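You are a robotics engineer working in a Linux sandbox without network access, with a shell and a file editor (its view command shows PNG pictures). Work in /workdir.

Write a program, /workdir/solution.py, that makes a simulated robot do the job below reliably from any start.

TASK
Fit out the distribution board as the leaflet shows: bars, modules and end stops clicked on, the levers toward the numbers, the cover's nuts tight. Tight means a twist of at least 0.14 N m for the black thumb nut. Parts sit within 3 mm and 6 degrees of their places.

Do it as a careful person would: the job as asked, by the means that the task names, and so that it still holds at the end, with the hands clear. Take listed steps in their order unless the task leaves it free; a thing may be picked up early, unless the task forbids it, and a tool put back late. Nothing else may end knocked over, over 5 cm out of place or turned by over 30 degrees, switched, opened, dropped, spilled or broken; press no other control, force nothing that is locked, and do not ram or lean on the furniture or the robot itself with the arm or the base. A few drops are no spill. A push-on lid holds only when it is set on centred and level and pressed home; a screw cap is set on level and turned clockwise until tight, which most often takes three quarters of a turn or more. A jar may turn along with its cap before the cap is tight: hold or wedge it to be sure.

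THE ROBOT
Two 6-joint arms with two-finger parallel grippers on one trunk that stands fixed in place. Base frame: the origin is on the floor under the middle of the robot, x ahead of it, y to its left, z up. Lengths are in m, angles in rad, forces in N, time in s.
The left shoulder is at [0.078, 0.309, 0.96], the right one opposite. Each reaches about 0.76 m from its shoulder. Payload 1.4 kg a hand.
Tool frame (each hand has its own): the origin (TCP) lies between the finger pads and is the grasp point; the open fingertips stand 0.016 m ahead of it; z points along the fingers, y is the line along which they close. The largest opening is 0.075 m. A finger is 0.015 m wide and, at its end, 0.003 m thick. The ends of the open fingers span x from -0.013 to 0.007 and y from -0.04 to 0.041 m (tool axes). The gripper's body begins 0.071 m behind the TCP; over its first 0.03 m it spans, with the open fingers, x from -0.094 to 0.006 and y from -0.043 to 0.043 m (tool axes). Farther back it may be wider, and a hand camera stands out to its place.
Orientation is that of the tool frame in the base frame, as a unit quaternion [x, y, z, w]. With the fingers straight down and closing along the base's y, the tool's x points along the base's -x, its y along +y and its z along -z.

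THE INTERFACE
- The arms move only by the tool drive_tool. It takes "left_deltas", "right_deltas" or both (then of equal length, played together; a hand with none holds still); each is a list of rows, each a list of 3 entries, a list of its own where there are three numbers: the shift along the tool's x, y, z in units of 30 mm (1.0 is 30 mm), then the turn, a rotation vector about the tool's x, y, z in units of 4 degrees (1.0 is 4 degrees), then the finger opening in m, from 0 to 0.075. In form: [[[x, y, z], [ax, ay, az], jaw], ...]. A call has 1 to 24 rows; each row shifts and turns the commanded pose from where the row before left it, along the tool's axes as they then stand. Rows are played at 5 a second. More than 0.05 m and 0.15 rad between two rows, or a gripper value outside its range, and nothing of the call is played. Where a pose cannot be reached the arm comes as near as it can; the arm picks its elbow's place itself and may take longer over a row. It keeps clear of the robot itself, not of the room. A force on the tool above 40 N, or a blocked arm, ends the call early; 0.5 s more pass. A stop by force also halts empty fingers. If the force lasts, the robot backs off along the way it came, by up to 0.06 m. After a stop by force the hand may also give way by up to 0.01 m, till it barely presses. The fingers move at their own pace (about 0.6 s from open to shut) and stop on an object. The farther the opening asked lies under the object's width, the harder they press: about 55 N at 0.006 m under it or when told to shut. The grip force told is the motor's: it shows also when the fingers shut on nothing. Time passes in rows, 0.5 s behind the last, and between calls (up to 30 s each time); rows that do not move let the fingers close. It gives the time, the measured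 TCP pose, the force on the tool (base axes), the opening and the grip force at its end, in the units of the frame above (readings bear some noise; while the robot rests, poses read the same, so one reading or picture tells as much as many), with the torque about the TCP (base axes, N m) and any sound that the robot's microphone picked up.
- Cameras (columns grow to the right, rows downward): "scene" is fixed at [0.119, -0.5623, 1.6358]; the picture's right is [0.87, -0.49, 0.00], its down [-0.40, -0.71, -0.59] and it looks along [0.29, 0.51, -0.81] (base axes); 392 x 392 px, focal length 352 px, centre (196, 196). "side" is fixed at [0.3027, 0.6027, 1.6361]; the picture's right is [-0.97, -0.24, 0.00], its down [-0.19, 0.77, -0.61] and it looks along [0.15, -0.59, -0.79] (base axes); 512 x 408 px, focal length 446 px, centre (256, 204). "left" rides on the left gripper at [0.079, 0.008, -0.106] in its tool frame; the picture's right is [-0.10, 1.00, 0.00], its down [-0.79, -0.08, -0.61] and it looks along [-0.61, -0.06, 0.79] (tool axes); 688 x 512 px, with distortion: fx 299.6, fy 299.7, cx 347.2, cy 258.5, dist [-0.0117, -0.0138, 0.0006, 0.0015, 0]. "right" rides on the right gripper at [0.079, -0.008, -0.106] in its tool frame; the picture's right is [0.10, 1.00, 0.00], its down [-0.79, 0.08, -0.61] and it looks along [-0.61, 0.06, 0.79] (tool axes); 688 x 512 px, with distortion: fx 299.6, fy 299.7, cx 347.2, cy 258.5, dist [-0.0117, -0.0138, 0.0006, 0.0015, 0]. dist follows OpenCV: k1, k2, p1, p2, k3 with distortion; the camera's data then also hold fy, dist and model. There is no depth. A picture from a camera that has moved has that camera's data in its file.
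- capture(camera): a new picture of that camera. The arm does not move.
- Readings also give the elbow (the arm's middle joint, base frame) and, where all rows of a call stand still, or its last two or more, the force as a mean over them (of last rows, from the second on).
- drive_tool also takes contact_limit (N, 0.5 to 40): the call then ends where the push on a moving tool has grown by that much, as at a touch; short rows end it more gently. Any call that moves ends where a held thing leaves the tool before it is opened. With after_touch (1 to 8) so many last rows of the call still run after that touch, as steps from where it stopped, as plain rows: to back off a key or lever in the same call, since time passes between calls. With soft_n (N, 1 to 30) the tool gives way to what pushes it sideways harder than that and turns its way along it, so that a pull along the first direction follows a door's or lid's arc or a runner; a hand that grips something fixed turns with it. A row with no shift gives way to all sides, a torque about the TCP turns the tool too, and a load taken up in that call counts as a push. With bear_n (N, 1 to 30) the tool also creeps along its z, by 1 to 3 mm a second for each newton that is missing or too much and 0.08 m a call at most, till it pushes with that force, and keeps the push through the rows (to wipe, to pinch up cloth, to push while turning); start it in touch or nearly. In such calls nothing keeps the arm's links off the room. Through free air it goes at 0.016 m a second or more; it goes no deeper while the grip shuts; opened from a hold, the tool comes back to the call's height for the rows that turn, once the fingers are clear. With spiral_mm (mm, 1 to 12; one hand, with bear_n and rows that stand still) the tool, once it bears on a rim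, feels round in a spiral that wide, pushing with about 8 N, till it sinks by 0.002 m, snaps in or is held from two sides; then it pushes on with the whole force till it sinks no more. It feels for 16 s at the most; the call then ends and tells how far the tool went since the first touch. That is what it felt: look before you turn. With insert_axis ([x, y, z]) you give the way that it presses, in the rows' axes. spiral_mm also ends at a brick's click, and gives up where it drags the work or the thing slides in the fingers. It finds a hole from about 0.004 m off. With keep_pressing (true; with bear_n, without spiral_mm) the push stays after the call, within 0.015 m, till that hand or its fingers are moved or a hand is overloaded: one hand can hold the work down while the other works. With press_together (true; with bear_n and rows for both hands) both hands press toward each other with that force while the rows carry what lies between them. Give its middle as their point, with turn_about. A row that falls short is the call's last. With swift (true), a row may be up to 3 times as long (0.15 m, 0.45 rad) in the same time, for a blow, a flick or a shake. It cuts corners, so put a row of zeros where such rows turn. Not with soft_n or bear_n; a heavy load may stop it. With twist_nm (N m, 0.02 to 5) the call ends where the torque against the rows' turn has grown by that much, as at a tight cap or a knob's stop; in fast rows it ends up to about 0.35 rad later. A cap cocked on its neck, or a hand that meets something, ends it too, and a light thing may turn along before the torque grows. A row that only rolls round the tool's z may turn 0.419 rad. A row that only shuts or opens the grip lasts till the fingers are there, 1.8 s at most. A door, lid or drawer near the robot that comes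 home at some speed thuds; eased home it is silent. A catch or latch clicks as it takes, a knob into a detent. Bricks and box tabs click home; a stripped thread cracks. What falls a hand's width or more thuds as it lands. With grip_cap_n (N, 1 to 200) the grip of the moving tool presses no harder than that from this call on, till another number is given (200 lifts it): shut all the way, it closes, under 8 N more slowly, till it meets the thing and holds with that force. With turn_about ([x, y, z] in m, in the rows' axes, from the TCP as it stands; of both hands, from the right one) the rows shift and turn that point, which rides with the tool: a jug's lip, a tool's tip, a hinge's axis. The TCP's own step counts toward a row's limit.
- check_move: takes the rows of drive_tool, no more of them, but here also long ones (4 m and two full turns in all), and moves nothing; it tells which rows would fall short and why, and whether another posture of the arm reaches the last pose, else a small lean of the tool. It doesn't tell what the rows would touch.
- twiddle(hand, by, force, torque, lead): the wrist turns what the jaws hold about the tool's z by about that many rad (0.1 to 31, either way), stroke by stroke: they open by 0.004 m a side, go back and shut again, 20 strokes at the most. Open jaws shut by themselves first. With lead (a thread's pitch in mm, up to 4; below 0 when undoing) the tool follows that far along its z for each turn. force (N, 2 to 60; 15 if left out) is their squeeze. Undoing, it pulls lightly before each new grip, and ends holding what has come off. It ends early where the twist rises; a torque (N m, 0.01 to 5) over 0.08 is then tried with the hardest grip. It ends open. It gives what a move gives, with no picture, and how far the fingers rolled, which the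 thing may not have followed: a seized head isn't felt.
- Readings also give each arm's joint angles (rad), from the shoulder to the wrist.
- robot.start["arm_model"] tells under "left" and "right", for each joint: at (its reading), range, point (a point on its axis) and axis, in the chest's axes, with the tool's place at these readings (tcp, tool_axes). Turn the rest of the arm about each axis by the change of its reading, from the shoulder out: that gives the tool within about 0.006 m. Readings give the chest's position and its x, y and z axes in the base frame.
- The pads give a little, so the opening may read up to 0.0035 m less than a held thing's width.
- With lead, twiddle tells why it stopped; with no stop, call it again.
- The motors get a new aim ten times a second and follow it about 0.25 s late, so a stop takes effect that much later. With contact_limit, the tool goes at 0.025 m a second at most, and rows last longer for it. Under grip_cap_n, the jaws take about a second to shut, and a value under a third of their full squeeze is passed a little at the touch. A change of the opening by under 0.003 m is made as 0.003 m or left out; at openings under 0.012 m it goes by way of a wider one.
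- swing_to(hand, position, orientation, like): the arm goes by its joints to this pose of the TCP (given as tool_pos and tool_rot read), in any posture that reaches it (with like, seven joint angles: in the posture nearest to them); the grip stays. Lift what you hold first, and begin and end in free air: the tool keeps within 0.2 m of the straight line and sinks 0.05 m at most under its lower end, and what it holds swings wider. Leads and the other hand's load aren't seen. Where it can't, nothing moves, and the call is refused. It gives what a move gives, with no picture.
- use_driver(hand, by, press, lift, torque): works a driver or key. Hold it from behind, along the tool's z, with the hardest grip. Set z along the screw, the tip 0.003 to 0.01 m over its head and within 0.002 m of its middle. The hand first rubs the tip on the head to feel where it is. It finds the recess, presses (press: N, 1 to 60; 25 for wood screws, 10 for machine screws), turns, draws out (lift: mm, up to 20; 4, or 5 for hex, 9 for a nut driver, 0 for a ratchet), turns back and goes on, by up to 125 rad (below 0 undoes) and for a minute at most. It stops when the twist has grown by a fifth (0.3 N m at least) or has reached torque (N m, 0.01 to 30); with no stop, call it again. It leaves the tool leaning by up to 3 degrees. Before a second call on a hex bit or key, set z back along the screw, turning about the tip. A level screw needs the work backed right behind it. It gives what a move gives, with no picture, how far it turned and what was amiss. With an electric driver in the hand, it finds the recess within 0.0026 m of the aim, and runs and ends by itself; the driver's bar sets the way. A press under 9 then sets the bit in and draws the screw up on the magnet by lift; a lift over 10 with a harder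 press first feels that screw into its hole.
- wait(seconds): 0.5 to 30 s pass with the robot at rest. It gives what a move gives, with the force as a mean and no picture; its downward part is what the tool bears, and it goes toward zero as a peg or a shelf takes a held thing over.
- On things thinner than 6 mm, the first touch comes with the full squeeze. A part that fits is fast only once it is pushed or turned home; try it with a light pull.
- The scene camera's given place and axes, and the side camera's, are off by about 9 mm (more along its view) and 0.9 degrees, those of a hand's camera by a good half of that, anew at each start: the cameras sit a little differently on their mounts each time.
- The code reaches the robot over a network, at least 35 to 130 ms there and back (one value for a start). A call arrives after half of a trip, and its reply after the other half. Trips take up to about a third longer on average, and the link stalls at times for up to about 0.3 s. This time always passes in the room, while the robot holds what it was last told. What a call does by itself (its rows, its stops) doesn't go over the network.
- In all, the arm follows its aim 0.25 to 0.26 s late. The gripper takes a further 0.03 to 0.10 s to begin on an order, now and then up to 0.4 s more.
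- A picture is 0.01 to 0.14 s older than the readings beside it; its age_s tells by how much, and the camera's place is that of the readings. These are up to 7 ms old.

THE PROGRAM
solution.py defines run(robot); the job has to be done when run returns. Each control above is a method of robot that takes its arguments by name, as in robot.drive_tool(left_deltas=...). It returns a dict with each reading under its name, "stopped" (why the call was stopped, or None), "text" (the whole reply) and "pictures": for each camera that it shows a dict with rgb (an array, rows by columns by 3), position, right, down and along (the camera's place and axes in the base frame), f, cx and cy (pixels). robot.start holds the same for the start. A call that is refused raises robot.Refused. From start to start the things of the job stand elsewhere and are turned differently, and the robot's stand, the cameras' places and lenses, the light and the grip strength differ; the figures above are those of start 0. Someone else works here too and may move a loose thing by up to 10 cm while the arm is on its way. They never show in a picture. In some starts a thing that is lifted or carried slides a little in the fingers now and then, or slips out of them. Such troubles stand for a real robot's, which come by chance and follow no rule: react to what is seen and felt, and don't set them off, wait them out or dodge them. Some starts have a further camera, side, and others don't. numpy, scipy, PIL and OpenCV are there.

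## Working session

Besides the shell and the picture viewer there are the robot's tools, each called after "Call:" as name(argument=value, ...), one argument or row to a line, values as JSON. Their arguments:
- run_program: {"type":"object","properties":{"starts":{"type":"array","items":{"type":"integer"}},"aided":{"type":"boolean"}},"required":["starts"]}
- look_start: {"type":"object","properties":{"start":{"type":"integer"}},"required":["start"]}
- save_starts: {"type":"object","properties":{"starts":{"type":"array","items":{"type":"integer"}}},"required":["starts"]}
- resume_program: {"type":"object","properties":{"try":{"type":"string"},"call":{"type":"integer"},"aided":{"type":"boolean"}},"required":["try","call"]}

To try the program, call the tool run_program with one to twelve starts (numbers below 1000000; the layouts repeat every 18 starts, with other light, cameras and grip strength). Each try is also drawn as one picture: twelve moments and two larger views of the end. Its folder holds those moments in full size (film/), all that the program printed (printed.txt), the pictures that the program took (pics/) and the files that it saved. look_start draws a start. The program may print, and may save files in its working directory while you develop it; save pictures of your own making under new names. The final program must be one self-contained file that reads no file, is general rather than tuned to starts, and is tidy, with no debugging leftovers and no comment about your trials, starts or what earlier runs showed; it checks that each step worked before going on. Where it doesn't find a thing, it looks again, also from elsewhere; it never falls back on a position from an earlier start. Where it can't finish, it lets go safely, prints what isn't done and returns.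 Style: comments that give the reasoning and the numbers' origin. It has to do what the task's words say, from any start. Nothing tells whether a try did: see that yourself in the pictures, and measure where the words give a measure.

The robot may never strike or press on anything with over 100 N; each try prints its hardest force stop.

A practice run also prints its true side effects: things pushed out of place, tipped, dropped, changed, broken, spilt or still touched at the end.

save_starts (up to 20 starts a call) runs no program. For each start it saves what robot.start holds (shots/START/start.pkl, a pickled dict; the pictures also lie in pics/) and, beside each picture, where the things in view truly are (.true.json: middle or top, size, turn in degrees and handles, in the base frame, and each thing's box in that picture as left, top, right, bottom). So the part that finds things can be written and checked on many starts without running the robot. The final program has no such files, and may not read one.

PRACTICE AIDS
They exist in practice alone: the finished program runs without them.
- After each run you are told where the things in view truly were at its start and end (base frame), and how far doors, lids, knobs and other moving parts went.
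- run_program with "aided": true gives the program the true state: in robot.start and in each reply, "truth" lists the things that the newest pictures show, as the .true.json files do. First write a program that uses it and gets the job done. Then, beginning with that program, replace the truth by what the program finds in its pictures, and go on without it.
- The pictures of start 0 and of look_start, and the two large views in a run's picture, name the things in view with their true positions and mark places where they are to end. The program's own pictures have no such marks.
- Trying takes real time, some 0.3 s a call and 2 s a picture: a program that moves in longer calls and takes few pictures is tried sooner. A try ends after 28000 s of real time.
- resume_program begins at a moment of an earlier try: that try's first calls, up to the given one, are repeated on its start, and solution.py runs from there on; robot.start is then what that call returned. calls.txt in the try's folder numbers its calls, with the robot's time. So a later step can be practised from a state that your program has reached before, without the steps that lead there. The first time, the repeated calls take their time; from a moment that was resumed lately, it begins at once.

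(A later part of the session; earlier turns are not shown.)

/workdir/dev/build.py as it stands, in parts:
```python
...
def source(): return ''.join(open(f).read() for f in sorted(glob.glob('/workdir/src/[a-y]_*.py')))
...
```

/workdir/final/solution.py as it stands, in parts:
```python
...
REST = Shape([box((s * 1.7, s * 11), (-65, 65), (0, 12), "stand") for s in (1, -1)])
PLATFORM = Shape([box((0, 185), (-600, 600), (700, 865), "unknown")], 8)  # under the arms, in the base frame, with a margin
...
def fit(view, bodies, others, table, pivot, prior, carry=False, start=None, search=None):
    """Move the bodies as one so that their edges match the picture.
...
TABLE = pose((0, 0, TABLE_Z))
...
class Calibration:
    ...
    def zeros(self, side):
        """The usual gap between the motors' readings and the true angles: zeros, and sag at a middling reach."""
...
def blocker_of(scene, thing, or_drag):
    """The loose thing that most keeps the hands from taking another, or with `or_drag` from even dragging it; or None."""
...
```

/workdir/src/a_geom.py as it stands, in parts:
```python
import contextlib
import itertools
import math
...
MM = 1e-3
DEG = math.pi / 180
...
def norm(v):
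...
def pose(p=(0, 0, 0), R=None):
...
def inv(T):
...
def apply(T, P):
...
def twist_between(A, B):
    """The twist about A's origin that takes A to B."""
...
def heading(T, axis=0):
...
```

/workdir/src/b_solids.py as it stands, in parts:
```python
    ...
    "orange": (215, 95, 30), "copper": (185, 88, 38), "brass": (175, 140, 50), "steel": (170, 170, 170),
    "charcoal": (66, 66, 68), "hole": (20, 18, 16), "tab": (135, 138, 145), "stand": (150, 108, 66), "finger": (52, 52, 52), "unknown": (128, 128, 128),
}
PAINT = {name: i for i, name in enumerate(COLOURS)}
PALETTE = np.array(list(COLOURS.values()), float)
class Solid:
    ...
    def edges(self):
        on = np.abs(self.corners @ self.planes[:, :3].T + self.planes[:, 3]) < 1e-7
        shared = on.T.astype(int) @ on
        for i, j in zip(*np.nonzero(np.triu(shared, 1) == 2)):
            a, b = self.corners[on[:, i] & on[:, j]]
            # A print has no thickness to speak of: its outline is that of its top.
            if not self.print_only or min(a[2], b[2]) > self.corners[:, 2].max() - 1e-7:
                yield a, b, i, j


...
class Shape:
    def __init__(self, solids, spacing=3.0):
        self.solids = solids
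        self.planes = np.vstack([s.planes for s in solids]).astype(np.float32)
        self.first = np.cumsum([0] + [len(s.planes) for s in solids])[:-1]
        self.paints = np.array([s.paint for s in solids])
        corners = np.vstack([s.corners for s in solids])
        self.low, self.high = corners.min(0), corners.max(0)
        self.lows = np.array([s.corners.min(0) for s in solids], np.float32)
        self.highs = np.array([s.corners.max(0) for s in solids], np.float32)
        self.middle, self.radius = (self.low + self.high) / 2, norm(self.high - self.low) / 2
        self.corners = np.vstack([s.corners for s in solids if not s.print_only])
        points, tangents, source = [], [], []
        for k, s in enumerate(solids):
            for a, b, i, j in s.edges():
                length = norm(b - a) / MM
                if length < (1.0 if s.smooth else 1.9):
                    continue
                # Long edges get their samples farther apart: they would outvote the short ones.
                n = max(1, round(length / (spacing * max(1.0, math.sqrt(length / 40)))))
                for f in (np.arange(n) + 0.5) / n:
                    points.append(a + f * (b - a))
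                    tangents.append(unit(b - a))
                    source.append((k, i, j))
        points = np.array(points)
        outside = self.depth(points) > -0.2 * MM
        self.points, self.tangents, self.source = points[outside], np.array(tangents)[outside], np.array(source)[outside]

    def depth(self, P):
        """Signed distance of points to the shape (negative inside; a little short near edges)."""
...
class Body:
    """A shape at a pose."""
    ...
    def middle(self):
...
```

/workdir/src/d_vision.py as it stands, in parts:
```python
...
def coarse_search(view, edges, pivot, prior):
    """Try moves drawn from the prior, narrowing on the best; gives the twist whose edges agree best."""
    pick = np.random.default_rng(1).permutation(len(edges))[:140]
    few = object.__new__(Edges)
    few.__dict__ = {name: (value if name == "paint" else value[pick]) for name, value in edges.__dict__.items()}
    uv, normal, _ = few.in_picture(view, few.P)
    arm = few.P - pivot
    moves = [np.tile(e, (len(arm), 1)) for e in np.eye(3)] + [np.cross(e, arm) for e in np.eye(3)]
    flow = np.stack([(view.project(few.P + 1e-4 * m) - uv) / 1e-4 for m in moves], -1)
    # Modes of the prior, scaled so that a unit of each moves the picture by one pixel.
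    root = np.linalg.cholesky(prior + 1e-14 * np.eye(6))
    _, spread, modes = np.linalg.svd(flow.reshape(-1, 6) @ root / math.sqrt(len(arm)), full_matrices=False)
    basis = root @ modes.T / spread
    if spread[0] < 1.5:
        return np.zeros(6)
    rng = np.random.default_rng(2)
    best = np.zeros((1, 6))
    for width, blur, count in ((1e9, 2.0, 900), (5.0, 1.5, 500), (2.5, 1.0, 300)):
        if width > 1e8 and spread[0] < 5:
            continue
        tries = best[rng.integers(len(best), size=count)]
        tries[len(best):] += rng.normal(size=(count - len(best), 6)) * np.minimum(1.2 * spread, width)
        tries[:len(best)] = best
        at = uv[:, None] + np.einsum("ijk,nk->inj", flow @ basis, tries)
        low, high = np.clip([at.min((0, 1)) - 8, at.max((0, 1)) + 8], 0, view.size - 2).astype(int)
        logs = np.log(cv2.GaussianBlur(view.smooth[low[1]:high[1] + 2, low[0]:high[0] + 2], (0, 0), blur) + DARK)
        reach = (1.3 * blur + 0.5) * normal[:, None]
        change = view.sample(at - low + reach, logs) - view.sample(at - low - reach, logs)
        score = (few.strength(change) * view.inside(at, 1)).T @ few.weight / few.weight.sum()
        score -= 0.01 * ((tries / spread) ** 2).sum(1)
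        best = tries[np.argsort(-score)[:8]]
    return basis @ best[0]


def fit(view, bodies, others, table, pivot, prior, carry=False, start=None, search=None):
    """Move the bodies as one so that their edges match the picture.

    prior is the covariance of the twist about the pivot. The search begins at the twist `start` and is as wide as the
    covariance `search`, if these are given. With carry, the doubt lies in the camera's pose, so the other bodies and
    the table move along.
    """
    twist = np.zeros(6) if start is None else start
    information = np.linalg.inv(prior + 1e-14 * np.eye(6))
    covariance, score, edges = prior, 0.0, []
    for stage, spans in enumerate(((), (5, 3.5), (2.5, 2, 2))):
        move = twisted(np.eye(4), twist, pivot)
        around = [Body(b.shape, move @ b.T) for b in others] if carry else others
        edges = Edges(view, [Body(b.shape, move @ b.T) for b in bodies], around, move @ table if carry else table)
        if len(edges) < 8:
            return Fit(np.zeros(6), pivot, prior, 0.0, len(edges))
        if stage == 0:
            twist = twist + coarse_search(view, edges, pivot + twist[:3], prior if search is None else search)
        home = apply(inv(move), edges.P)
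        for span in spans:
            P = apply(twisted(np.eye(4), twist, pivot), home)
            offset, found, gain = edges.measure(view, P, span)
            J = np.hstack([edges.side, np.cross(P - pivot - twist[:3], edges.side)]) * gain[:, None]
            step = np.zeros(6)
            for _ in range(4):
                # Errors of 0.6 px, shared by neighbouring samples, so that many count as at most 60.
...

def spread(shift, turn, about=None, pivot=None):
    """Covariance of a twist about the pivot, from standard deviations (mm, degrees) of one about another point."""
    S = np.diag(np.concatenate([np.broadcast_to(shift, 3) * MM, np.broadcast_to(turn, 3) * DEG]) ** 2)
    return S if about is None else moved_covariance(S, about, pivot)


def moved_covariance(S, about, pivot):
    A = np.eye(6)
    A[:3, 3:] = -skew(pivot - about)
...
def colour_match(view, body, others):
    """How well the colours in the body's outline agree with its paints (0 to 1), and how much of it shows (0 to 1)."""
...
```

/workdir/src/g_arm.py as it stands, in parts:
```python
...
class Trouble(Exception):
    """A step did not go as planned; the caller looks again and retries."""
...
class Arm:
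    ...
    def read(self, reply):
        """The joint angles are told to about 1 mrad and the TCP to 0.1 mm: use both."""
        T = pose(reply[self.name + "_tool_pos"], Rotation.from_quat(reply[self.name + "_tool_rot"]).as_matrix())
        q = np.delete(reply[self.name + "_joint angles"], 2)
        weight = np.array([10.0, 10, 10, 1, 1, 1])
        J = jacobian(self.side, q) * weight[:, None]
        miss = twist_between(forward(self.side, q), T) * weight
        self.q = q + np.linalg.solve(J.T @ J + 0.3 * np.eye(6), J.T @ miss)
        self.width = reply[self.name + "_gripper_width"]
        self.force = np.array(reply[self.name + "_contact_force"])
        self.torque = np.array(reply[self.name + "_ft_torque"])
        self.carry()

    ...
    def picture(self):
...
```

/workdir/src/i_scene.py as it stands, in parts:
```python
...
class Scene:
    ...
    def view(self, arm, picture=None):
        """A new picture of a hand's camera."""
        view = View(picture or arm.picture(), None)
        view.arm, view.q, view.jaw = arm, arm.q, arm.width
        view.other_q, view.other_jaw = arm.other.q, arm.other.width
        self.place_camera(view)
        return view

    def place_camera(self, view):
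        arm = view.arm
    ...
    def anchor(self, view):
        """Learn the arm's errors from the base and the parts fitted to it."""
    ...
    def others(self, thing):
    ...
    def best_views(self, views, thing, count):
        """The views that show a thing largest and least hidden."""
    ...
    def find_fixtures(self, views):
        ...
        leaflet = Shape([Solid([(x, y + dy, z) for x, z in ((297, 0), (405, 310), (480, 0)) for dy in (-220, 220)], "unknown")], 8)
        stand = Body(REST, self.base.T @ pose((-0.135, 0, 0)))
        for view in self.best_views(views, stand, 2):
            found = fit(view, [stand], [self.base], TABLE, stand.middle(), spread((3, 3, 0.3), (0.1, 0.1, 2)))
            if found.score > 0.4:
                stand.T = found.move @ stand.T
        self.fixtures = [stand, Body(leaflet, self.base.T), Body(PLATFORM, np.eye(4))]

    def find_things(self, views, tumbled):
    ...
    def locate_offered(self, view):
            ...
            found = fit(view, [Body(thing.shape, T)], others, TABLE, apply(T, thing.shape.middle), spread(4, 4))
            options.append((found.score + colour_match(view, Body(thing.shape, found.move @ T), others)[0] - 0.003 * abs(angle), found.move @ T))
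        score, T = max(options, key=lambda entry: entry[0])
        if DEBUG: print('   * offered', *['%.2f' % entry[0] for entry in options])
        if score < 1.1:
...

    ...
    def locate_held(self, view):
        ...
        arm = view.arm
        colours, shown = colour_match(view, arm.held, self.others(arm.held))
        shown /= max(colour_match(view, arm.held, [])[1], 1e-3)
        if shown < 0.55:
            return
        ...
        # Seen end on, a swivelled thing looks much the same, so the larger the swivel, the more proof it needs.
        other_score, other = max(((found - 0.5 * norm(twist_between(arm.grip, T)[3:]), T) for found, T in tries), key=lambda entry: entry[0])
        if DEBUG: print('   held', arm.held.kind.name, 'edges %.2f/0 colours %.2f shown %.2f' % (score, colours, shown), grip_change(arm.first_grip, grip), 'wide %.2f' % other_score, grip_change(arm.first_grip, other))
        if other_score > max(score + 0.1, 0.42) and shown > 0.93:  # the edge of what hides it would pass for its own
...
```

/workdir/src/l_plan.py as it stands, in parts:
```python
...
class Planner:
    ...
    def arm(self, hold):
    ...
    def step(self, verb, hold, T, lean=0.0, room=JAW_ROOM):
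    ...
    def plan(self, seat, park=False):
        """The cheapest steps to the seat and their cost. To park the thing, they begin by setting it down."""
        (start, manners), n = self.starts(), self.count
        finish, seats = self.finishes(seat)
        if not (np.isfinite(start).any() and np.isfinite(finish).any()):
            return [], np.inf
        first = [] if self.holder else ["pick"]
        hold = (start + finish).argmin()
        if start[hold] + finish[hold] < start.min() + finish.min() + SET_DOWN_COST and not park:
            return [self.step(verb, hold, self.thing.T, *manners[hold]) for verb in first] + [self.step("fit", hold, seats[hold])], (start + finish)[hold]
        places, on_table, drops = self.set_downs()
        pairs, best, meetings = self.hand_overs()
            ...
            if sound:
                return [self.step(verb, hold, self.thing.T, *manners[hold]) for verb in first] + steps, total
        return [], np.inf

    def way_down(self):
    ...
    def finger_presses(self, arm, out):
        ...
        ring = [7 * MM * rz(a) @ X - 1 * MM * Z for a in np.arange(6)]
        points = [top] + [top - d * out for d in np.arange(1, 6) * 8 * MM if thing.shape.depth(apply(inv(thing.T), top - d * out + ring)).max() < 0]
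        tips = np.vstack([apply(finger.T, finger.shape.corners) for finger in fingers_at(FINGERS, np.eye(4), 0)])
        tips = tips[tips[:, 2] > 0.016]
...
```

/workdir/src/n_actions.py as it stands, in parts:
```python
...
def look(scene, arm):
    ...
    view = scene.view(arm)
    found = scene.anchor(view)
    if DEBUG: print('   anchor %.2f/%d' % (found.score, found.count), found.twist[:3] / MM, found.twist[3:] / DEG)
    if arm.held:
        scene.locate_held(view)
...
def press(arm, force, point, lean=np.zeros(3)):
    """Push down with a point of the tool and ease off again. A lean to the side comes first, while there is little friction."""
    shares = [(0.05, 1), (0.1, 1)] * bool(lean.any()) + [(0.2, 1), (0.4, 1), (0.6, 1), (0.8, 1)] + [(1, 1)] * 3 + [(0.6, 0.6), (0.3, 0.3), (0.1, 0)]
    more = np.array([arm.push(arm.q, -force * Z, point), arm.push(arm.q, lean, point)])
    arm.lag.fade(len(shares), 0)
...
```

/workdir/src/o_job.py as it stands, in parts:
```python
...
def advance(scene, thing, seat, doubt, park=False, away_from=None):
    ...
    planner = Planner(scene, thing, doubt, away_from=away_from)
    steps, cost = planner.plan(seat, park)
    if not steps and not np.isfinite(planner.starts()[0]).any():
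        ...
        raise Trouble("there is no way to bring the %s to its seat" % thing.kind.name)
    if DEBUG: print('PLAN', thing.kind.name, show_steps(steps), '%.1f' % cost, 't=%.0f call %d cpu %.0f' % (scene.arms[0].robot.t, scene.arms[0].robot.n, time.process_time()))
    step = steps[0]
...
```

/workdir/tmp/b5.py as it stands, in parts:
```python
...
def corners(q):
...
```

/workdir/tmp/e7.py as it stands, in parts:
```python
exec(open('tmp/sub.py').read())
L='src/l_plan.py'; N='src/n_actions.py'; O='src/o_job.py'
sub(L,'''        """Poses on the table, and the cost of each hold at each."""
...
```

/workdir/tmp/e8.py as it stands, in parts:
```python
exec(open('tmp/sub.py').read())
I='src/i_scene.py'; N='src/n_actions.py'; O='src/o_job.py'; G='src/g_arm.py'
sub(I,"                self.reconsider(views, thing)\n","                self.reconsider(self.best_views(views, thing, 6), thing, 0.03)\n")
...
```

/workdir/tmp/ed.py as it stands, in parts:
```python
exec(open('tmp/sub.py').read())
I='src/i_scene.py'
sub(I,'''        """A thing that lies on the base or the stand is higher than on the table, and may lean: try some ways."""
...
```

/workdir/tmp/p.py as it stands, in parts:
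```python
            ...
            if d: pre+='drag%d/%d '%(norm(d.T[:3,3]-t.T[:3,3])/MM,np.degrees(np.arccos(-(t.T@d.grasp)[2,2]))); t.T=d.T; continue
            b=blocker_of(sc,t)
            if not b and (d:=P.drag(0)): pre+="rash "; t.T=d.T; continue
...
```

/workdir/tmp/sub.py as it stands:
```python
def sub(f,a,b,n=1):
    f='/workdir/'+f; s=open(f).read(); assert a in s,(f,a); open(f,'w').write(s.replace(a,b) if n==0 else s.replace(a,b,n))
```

View /workdir/tmp/a.png

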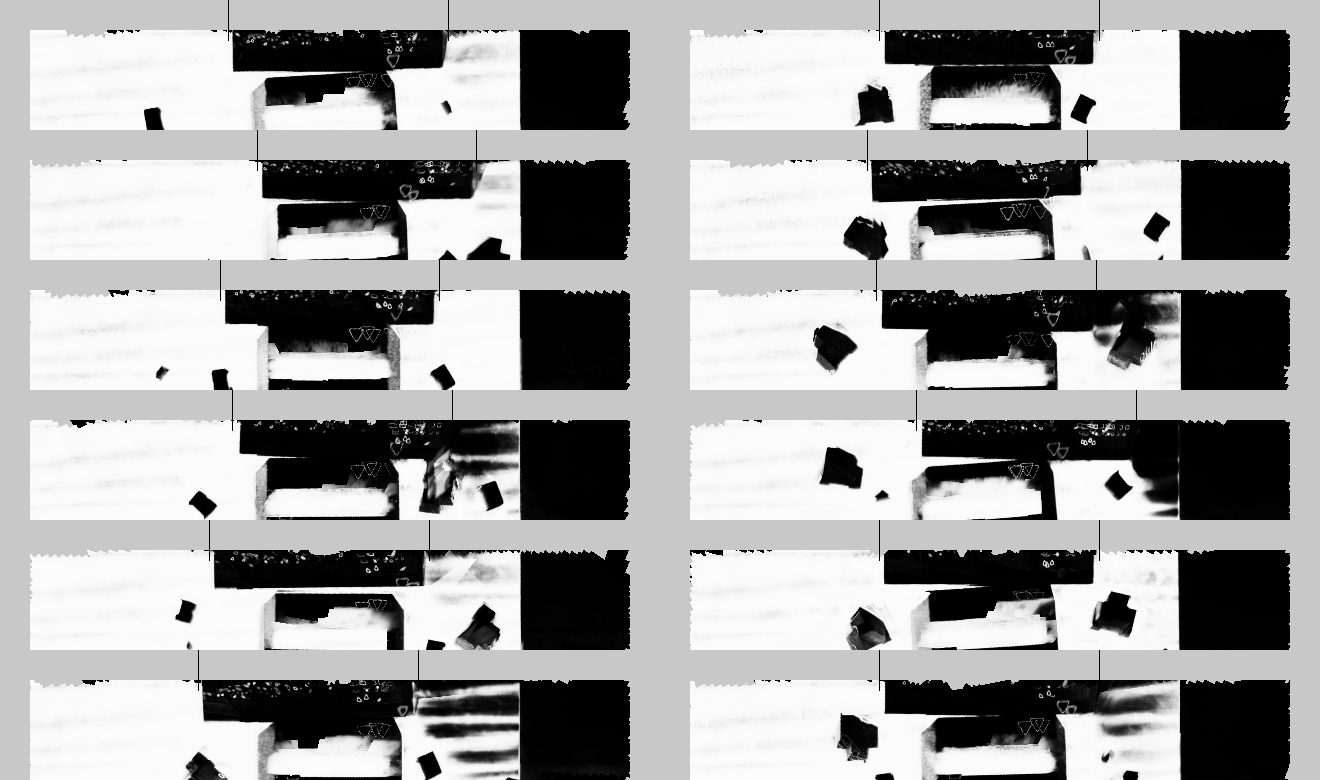

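```bash
cd /workdir && python - <<'EOF'
exec(open('tmp/sub.py').read())
sub('src/i_scene.py','''        stand = Body(REST, self.base.T @ pose((-0.135, 0, 0)))
        for view in self.best_views(views, stand, 2):
            found = fit(view, [stand], [self.base], TABLE, stand.middle(), spread((3, 3, 0.3), (0.1, 0.1, 2)))
            if found.score > 0.4:
                stand.T = found.move @ stand.T
        self.fixtures = [stand, Body(leaflet, self.base.T), Body(PLATFORM, np.eye(4))]
''','''        stand = Body(REST, self.base.T @ pose((-0.135, 0, 0)))  # where the search for it begins
        fits = [fit(view, [stand], [self.base], TABLE, stand.middle(), spread((4, 4, 0.3), (0.1, 0.1, 2)))
                for view in self.best_views(views, stand, 4)]
        found = max(fits, key=lambda found: found.score, default=None)
        if not found or found.score < 0.4:
            raise Trouble("the busbar's stand is not seen")
        self.fixtures = [Body(REST, found.move @ stand.T), Body(leaflet, self.base.T), Body(PLATFORM, np.eye(4))]
''')
sub('src/i_scene.py','''            self.place_camera(view)
        return found

    def sight_base''','''            self.place_camera(view)
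        if DEBUG and not any(arm.q is view.other_q and view.jaw < 0.013 and arm.width < 0.013 for arm in self.arms): print('   anchor %.2f/%d' % (found.score, found.count), found.twist[:3] / MM, found.twist[3:] / DEG)

    def sight_base''')
sub('src/i_scene.py','''        if DEBUG and not any(arm.q is view.other_q and view.jaw < 0.013 and arm.width < 0.013 for arm in self.arms): print('   anchor %.2f/%d' % (found.score, found.count), found.twist[:3] / MM, found.twist[3:] / DEG)
''','''        if DEBUG: view.found = found
''')
sub('src/n_actions.py','''    found = scene.anchor(view)
    if DEBUG: print('   anchor %.2f/%d' % (found.score, found.count), found.twist[:3] / MM, found.twist[3:] / DEG)
''','''    scene.anchor(view)
    if DEBUG: print('   anchor %.2f/%d' % (view.found.score, view.found.count), view.found.twist[:3] / MM, view.found.twist[3:] / DEG)
''')
sub('src/i_scene.py','''        colours, shown = colour_match(view, arm.held, self.others(arm.held))
        shown /= max(colour_match(view, arm.held, [])[1], 1e-3)
''','''        shown = colour_match(view, arm.held, self.others(arm.held))[1] / max(colour_match(view, arm.held, [])[1], 1e-3)
''')
sub('src/i_scene.py',"""'edges %.2f/0 colours %.2f shown %.2f' % (score, colours, shown)""","""'edges %.2f/0 shown %.2f' % (score, shown)""")
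sub('src/i_scene.py','''        other_score, other = max(((found - 0.5 * norm(twist_between(arm.grip, T)[3:]), T) for found, T in tries), key=lambda entry: entry[0])
''','''        tries = [(found - 0.5 * norm(twist_between(arm.grip, T)[3:]), T) for found, T in tries]
        other_score, other = max(tries, key=lambda entry: entry[0])
''')
sub('src/i_scene.py','''            options.append((found.score + colour_match(view, Body(thing.shape, found.move @ T), others)[0] - 0.003 * abs(angle), found.move @ T))
''','''            colours = max(colour_match(view, Body(thing.shape, found.move @ T), others)[0], found.score - 0.25)
            options.append((found.score + colours - 0.003 * abs(angle), found.move @ T))
''')
sub('src/b_solids.py','''    "charcoal": (66, 66, 68), "hole": (20, 18, 16), "tab": (135, 138, 145), "stand": (150, 108, 66), "finger": (52, 52, 52), "unknown": (128, 128, 128),
''','''    "charcoal": (66, 66, 68), "hole": (20, 18, 16), "tab": (135, 138, 145), "stand": (150, 108, 66),
    "finger": (52, 52, 52), "unknown": (128, 128, 128),
''')
sub('src/b_solids.py','''        self.solids = solids
''','')
sub('src/b_solids.py','''        self.lows = np.array([s.corners.min(0) for s in solids], np.float32)
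        self.highs = np.array([s.corners.max(0) for s in solids], np.float32)
''','')
sub('src/b_solids.py','''        points, tangents, source = [], [], []
        for k, s in enumerate(solids):
            for a, b, i, j in s.edges():''','''        points, tangents = [], []
        for s in solids:
            for a, b in s.edges():''')
sub('src/b_solids.py','''                    source.append((k, i, j))
''','')
sub('src/b_solids.py','''        self.points, self.tangents, self.source = points[outside], np.array(tangents)[outside], np.array(source)[outside]''','''        self.points, self.tangents = points[outside], np.array(tangents)[outside]''')
sub('src/b_solids.py','yield a, b, i, j','yield a, b')
sub('src/g_arm.py','''        self.torque = np.array(reply[self.name + "_ft_torque"])
''','''        if DEBUG: self.torque = np.array(reply[self.name + "_ft_torque"])
''')
sub('src/g_arm.py','''        self.force = np.array(reply[self.name + "_contact_force"])
''','''        if DEBUG: self.force = np.array(reply[self.name + "_contact_force"])
''')
sub('src/l_plan.py','''        """The cheapest steps to the seat and their cost. To park the thing, they begin by setting it down."""''','''        """The cheapest steps to the seat, if there are any. To park the thing, they begin by setting it down."""''')
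sub('src/l_plan.py','''        if not (np.isfinite(start).any() and np.isfinite(finish).any()):
            return [], np.inf
''','''        if DEBUG: self.total = np.inf
        if not (np.isfinite(start).any() and np.isfinite(finish).any()):
            return []
''')
sub('src/l_plan.py','''        first = [] if self.holder else ["pick"]
        hold = (start + finish).argmin()
''','''
        def picking(hold):
            return [] if self.holder else [self.step("pick", hold, self.thing.T, *manners[hold])]

        hold = (start + finish).argmin()
''')
sub('src/l_plan.py','''            return [self.step(verb, hold, self.thing.T, *manners[hold]) for verb in first] + [self.step("fit", hold, seats[hold])], (start + finish)[hold]
''','''            if DEBUG: self.total = (start + finish)[hold]
            return picking(hold) + [self.step("fit", hold, seats[hold])]
''')
sub('src/l_plan.py','''                return [self.step(verb, hold, self.thing.T, *manners[hold]) for verb in first] + steps, total
        return [], np.inf
''','''                if DEBUG: self.total = total
                return picking(hold) + steps
        return []
''')
sub('src/l_plan.py','''        points = [top] + [top - d * out for d in np.arange(1, 6) * 8 * MM if thing.shape.depth(apply(inv(thing.T), top - d * out + ring)).max() < 0]
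''','''        points = [top - d * out for d in np.arange(1, 6) * 8 * MM]
        points = [top] + [point for point in points if thing.shape.depth(apply(inv(thing.T), point + ring)).max() < 0]
''')
sub('src/o_job.py','steps, cost = planner.plan(seat, park)','steps = planner.plan(seat, park)')
sub('src/o_job.py',"'%.1f' % cost","'%.1f' % planner.total")
sub('src/n_actions.py','''    shares = [(0.05, 1), (0.1, 1)] * bool(lean.any()) + [(0.2, 1), (0.4, 1), (0.6, 1), (0.8, 1)] + [(1, 1)] * 3 + [(0.6, 0.6), (0.3, 0.3), (0.1, 0)]
''','''    shares = [(share, 1) for share in (0.05, 0.1) * bool(lean.any()) + (0.2, 0.4, 0.6, 0.8, 1, 1, 1)]
    shares += [(0.6, 0.6), (0.3, 0.3), (0.1, 0)]
''')
sub('src/a_geom.py','import contextlib\n','''"""Fit out a distribution board with two soft arms, going by the hands' cameras alone.

The hands look over the table from several sides. Models of the base and of the parts are fitted to the edges in these
pictures, which tells where things lie and, since the base stands still, by how much the arms' readings are off.
Then each part in the leaflet's order is brought to its seat by a planned chain of picks, set-downs and hand-overs.
Every step is checked by the jaws' opening, a click or a picture. When one fails, or a thing has been moved or has
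slipped, the program looks again and plans anew.

Lengths are in m and angles in rad unless a comment says otherwise.
"""
import contextlib
''')
EOF
grep -n "\.force\|\.index\|\.paint\b\|start=" src/*.py | grep -v DEBUG | cut -c1-150; python dev/final.py; grep -n "plan(" tmp/p.py; sed -i 's/steps,cost=\(.*\)\.plan(\(.*\))$/pl=\1; steps=pl.plan(\2); cost=0/' tmp/p.py
```

```text
src/b_solids.py:26:        self.paint, self.print_only, self.smooth = PAINT[paint], print_only, smooth
src/b_solids.py:57:        self.paints = np.array([s.paint for s in solids])
src/d_vision.py:61:        self.index = np.arange(len(P))
src/d_vision.py:97:        self.index, self.unsigned, self.step = keep[chosen], self.unsigned[chosen], step[chosen]
src/d_vision.py:99:        self.paint = paint[:, chosen]
src/d_vision.py:190:def fit(view, bodies, others, table, pivot, prior, carry=False, start=None, search=None):
src/g_arm.py:162:    def line(self, T, step, start=None):
src/l_plan.py:129:            return np.where(np.arange(2 * self.count) == (self.arms.index(self.holder) + 1) * self.count - 1, 0.0, np.inf), None
src/n_actions.py:327:            press(arm, how.force, foot, -LEAN * free)
src/n_actions.py:333:                press(arm, how.force + 6, arm.grip[:3, 3], -LEAN * free)
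lines 2783 undefined set()
unused ['RED', '_', '__len__', 'run']
unused attrs []
  local unused in candidates {'score'}
long lines []
17:        steps,c=Planner(sc,bb).plan(sc.base.T@pose((-.0365,-.027,.0446)),park=True)
18:        if not steps and (d:=Planner(sc,bb).drag()): out.append('drag %s'%((d.T-bb.T)[:2,3]/MM)); bb.T=d.T; steps,c=Planner(sc,bb).plan(sc.base.T@pose((-.0365,-.027,.0446)),park=True)
29:            P=Planner(sc,t); steps,c=P.plan(S)
37:            st,c2=Planner(sc,b,away_from=t).plan(sc.base.T@pose(np.array(dict(SEATS)[b.kind.name])*MM),park=True); pre+='[move %s %s] '%(b.kind.name,show(st[:2]))
```

```bash
cd /workdir && python - <<'EOF'
exec(open('tmp/sub.py').read())
sub('src/d_vision.py','''        self.index = np.arange(len(P))
''','')
sub('src/d_vision.py','''        self.index, self.unsigned, self.step = keep[chosen], self.unsigned[chosen], step[chosen]
''','''        self.unsigned, self.step = self.unsigned[chosen], step[chosen]
''')
sub('src/d_vision.py','''        self.paint = paint[:, chosen]
''','')
sub('src/d_vision.py','''{name: (value if name == "paint" else value[pick]) for name''','''{name: value[pick] for name''')
sub('src/d_vision.py','carry=False, start=None, search=None','carry=False, search=None')
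sub('src/d_vision.py','''    prior is the covariance of the twist about the pivot. The search begins at the twist `start` and is as wide as the
    covariance `search`, if these are given. With carry, the doubt lies in the camera's pose, so the other bodies and
    the table move along.
    """
    twist = np.zeros(6) if start is None else start
''','''    `prior` is the covariance of the twist about the pivot; the search is as wide as that, or as `search`. With
    `carry`, the doubt lies in the camera's pose, so the other bodies and the table move along.
    """
    twist = np.zeros(6)
''')
sub('src/d_vision.py','''            twist = twist + coarse_search(view, edges, pivot + twist[:3], prior if search is None else search)''','''            twist = coarse_search(view, edges, pivot, prior if search is None else search)''')
sub('src/d_vision.py','''def spread(shift, turn, about=None, pivot=None):
    """Covariance of a twist about the pivot, from standard deviations (mm, degrees) of one about another point."""
    S = np.diag(np.concatenate([np.broadcast_to(shift, 3) * MM, np.broadcast_to(turn, 3) * DEG]) ** 2)
    return S if about is None else moved_covariance(S, about, pivot)


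def moved_covariance(S, about, pivot):
''','''def spread(shift, turn):
    """The covariance of a twist, from its standard deviations in mm and degrees."""
    return np.diag(np.concatenate([np.broadcast_to(shift, 3) * MM, np.broadcast_to(turn, 3) * DEG]) ** 2)


def moved_covariance(S, about, pivot):
    """The covariance S of a twist about one point, as that of a twist about the pivot."""
''')
sub('src/d_vision.py','''    _, spread, modes = np.linalg.svd(flow.reshape(-1, 6) @ root / math.sqrt(len(arm)), full_matrices=False)
    basis = root @ modes.T / spread
    if spread[0] < 1.5:''','''    _, pixels, modes = np.linalg.svd(flow.reshape(-1, 6) @ root / math.sqrt(len(arm)), full_matrices=False)
    basis = root @ modes.T / pixels
    if pixels[0] < 1.5:''')
sub('src/d_vision.py','width > 1e8 and spread[0] < 5','width > 1e8 and pixels[0] < 5')
sub('src/d_vision.py','np.minimum(1.2 * spread, width)','np.minimum(1.2 * pixels, width)')
sub('src/d_vision.py','(tries / spread)','(tries / pixels)')
s=open('tmp/p.py').read().replace('steps,c=','steps=').replace('st,c2=','st=').replace('blocker_of(sc,t)','blocker_of(sc,t,True)'); open('tmp/p.py','w').write('c=0\n'+s)
EOF
grep -n "spread(.*,.*,.*,.*)" src/*.py | grep -v "spread((" | cut -c1-140; grep -n "heading(.*,\|sample(" src/*.py | cut -c1-120; python dev/final.py; python tmp/t.py 3 2>&1 | tail -3; python tmp/p.py 3 2>&1 | tail -22 | cut -c1-120; cat solution.py
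```

```text
src/i_scene.py:86:        fits = [(fit(view, [Body(BASE, T)], [], TABLE, T[:3, 3], spread(20, 5), True, search=doubt), T) for T in guesses]
src/i_scene.py:198:        scores = [fit(view, [body], others, TABLE, body.middle(), spread(1.0, 0.5)).score + colour_match(view, body, othe
src/a_geom.py:119:def heading(T, axis=0):
src/d_vision.py:49:    def sample(self, uv, image=None):
src/d_vision.py:127:        colour = (view.sample(line) + view.sample(line + along) + view.sample(line - along)) / 3
src/d_vision.py:181:        change = view.sample(at - low + reach, logs) - view.sample(at - low - reach, logs)
lines 2780 undefined set()
unused ['RED', '_', '__len__', 'run']
unused attrs []
  local unused in candidates {'score'}
long lines []
3 39s leker_:1.32 MISSING [] [-0.208 -0.38 ] [-135.095    1.3  ]
   scale 1.001 []
Traceback (most recent call last):
  File "/workdir/tmp/p.py", line 41, in <module>
    txt='%s: %s%s %.1f'%(name[:2]+name[-3:],pre,show(steps),c)
        ~~~~~~~~~~~~~~~^~~~~~~~~~~~~~~~~~~~~~~~~~~~~~~~~~~~~~~
TypeError: must be real number, not list
import sys; sys.path.insert(0,'/workdir/dev'); import build; lib=build.load(); globals().update({k:v for k,v in vars(lib).items() if not k.startswith('__')})
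lib.DEBUG=1
@logged
def run(robot): dev_run(robot,per_part=400)
```

```bash
cd /workdir && sed -i "s/txt='%s: %s%s %.1f'%(name\[:2\]+name\[-3:\],pre,show(steps),c)/txt='%s: %s%s'%(name[:2]+name[-3:],pre,show(steps))/" tmp/p.py && sed -n 36,50p tmp/p.py | cut -c1-200; python - <<'EOF'
exec(open('/workdir/tmp/sub.py').read())
sub('src/a_geom.py','''def heading(T, axis=0):
    return math.atan2(T[1, axis], T[0, axis])''','''def heading(T):
    return math.atan2(T[1, 0], T[0, 0])''')
EOF
sed -i 's/c>[0-9.]*/False/' tmp/p.py; python tmp/p.py 3 2>&1 | tail -12 | cut -c1-220
```

```text
            if not b and (d:=P.drag(0)): pre+="rash "; t.T=d.T; continue
            if not b: break
            st=Planner(sc,b,away_from=t).plan(sc.base.T@pose(np.array(dict(SEATS)[b.kind.name])*MM),park=True); pre+='[move %s %s] '%(b.kind.name,show(st[:2]))
            if not st: break
            b.T=st[1].T
        txt='%s: %s%s'%(name[:2]+name[-3:],pre,show(steps))
        if not steps: txt+=' FAIL start %d finish %d at %s'%(np.isfinite(P.starts()[0]).sum(),np.isfinite(P.finishes(S)[0]).sum(),t.middle()[:2])
        if not steps: txt+=' alone %d'%np.isfinite(Planner(sc,t,without=[x for x in sc.things if not x.fitted and x.kind.name!='cover']).starts()[0]).sum()
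        if DEBUG: print(txt,'%.1fs'%(time.time()-t1))
        if not steps or pre or c>3.9 or name=='busbar': out.append(txt)
        t.T=S; t.fitted=True
    print(s,'%.0fs'%(time.time()-t0),' | '.join(out),flush=True)
reker: piL10/18 seL10/18 piR20/45 fiR20/45 1.3s
grker: piR40/45 fiR40/45 0.6s
reker: piR10/45 fiR10/45 0.6s
grker: piR10/45 fiR10/45 0.5s
blule: drag200/45 piR20/45 seR20/45 piL30/45 seL60/45 piR10/45 fiR10/45 1.8s
entop: piL30/35 seL30/35 piR0/35 ofR57/35 taL83/48 fiL50/48 2.3s
entop: piR0/48 ofR54/48 taL40/10 seL10/10 piR10/48 fiR10/48 2.5s
bubar: piR0/12! seR0/12 piL0/20 ofL47/20 taR44/6 fiR10/6 5.9s
cover: piR20/6 fiR20/6 2.5s
thnut: piL30/22 fiL30/22 1.1s
thnut: piR20/22 fiR20/22 1.8s
3 39s match: [move green breaker piL30/18 seL30/18] drag79/45 piL50/46 ofL49/46 taR49/45 fiR40/45 | leker: drag100/25 piR40/45 fiR50/45 | blule: drag200/45 piR20/45 seR20/45 piL30/45 seL60/45 piR10/45 fiR10/45 | bubar: p
```

```bash
cd /workdir && rm -rf backup/src_09_pre && cp -r src backup/src_09 && cp dev/full.py solution.py && df -h /workdir | tail -1 && du -sh runs
```

```text
/dev/vda        252G  9.9G   72G  13% /
8.0G	runs
```

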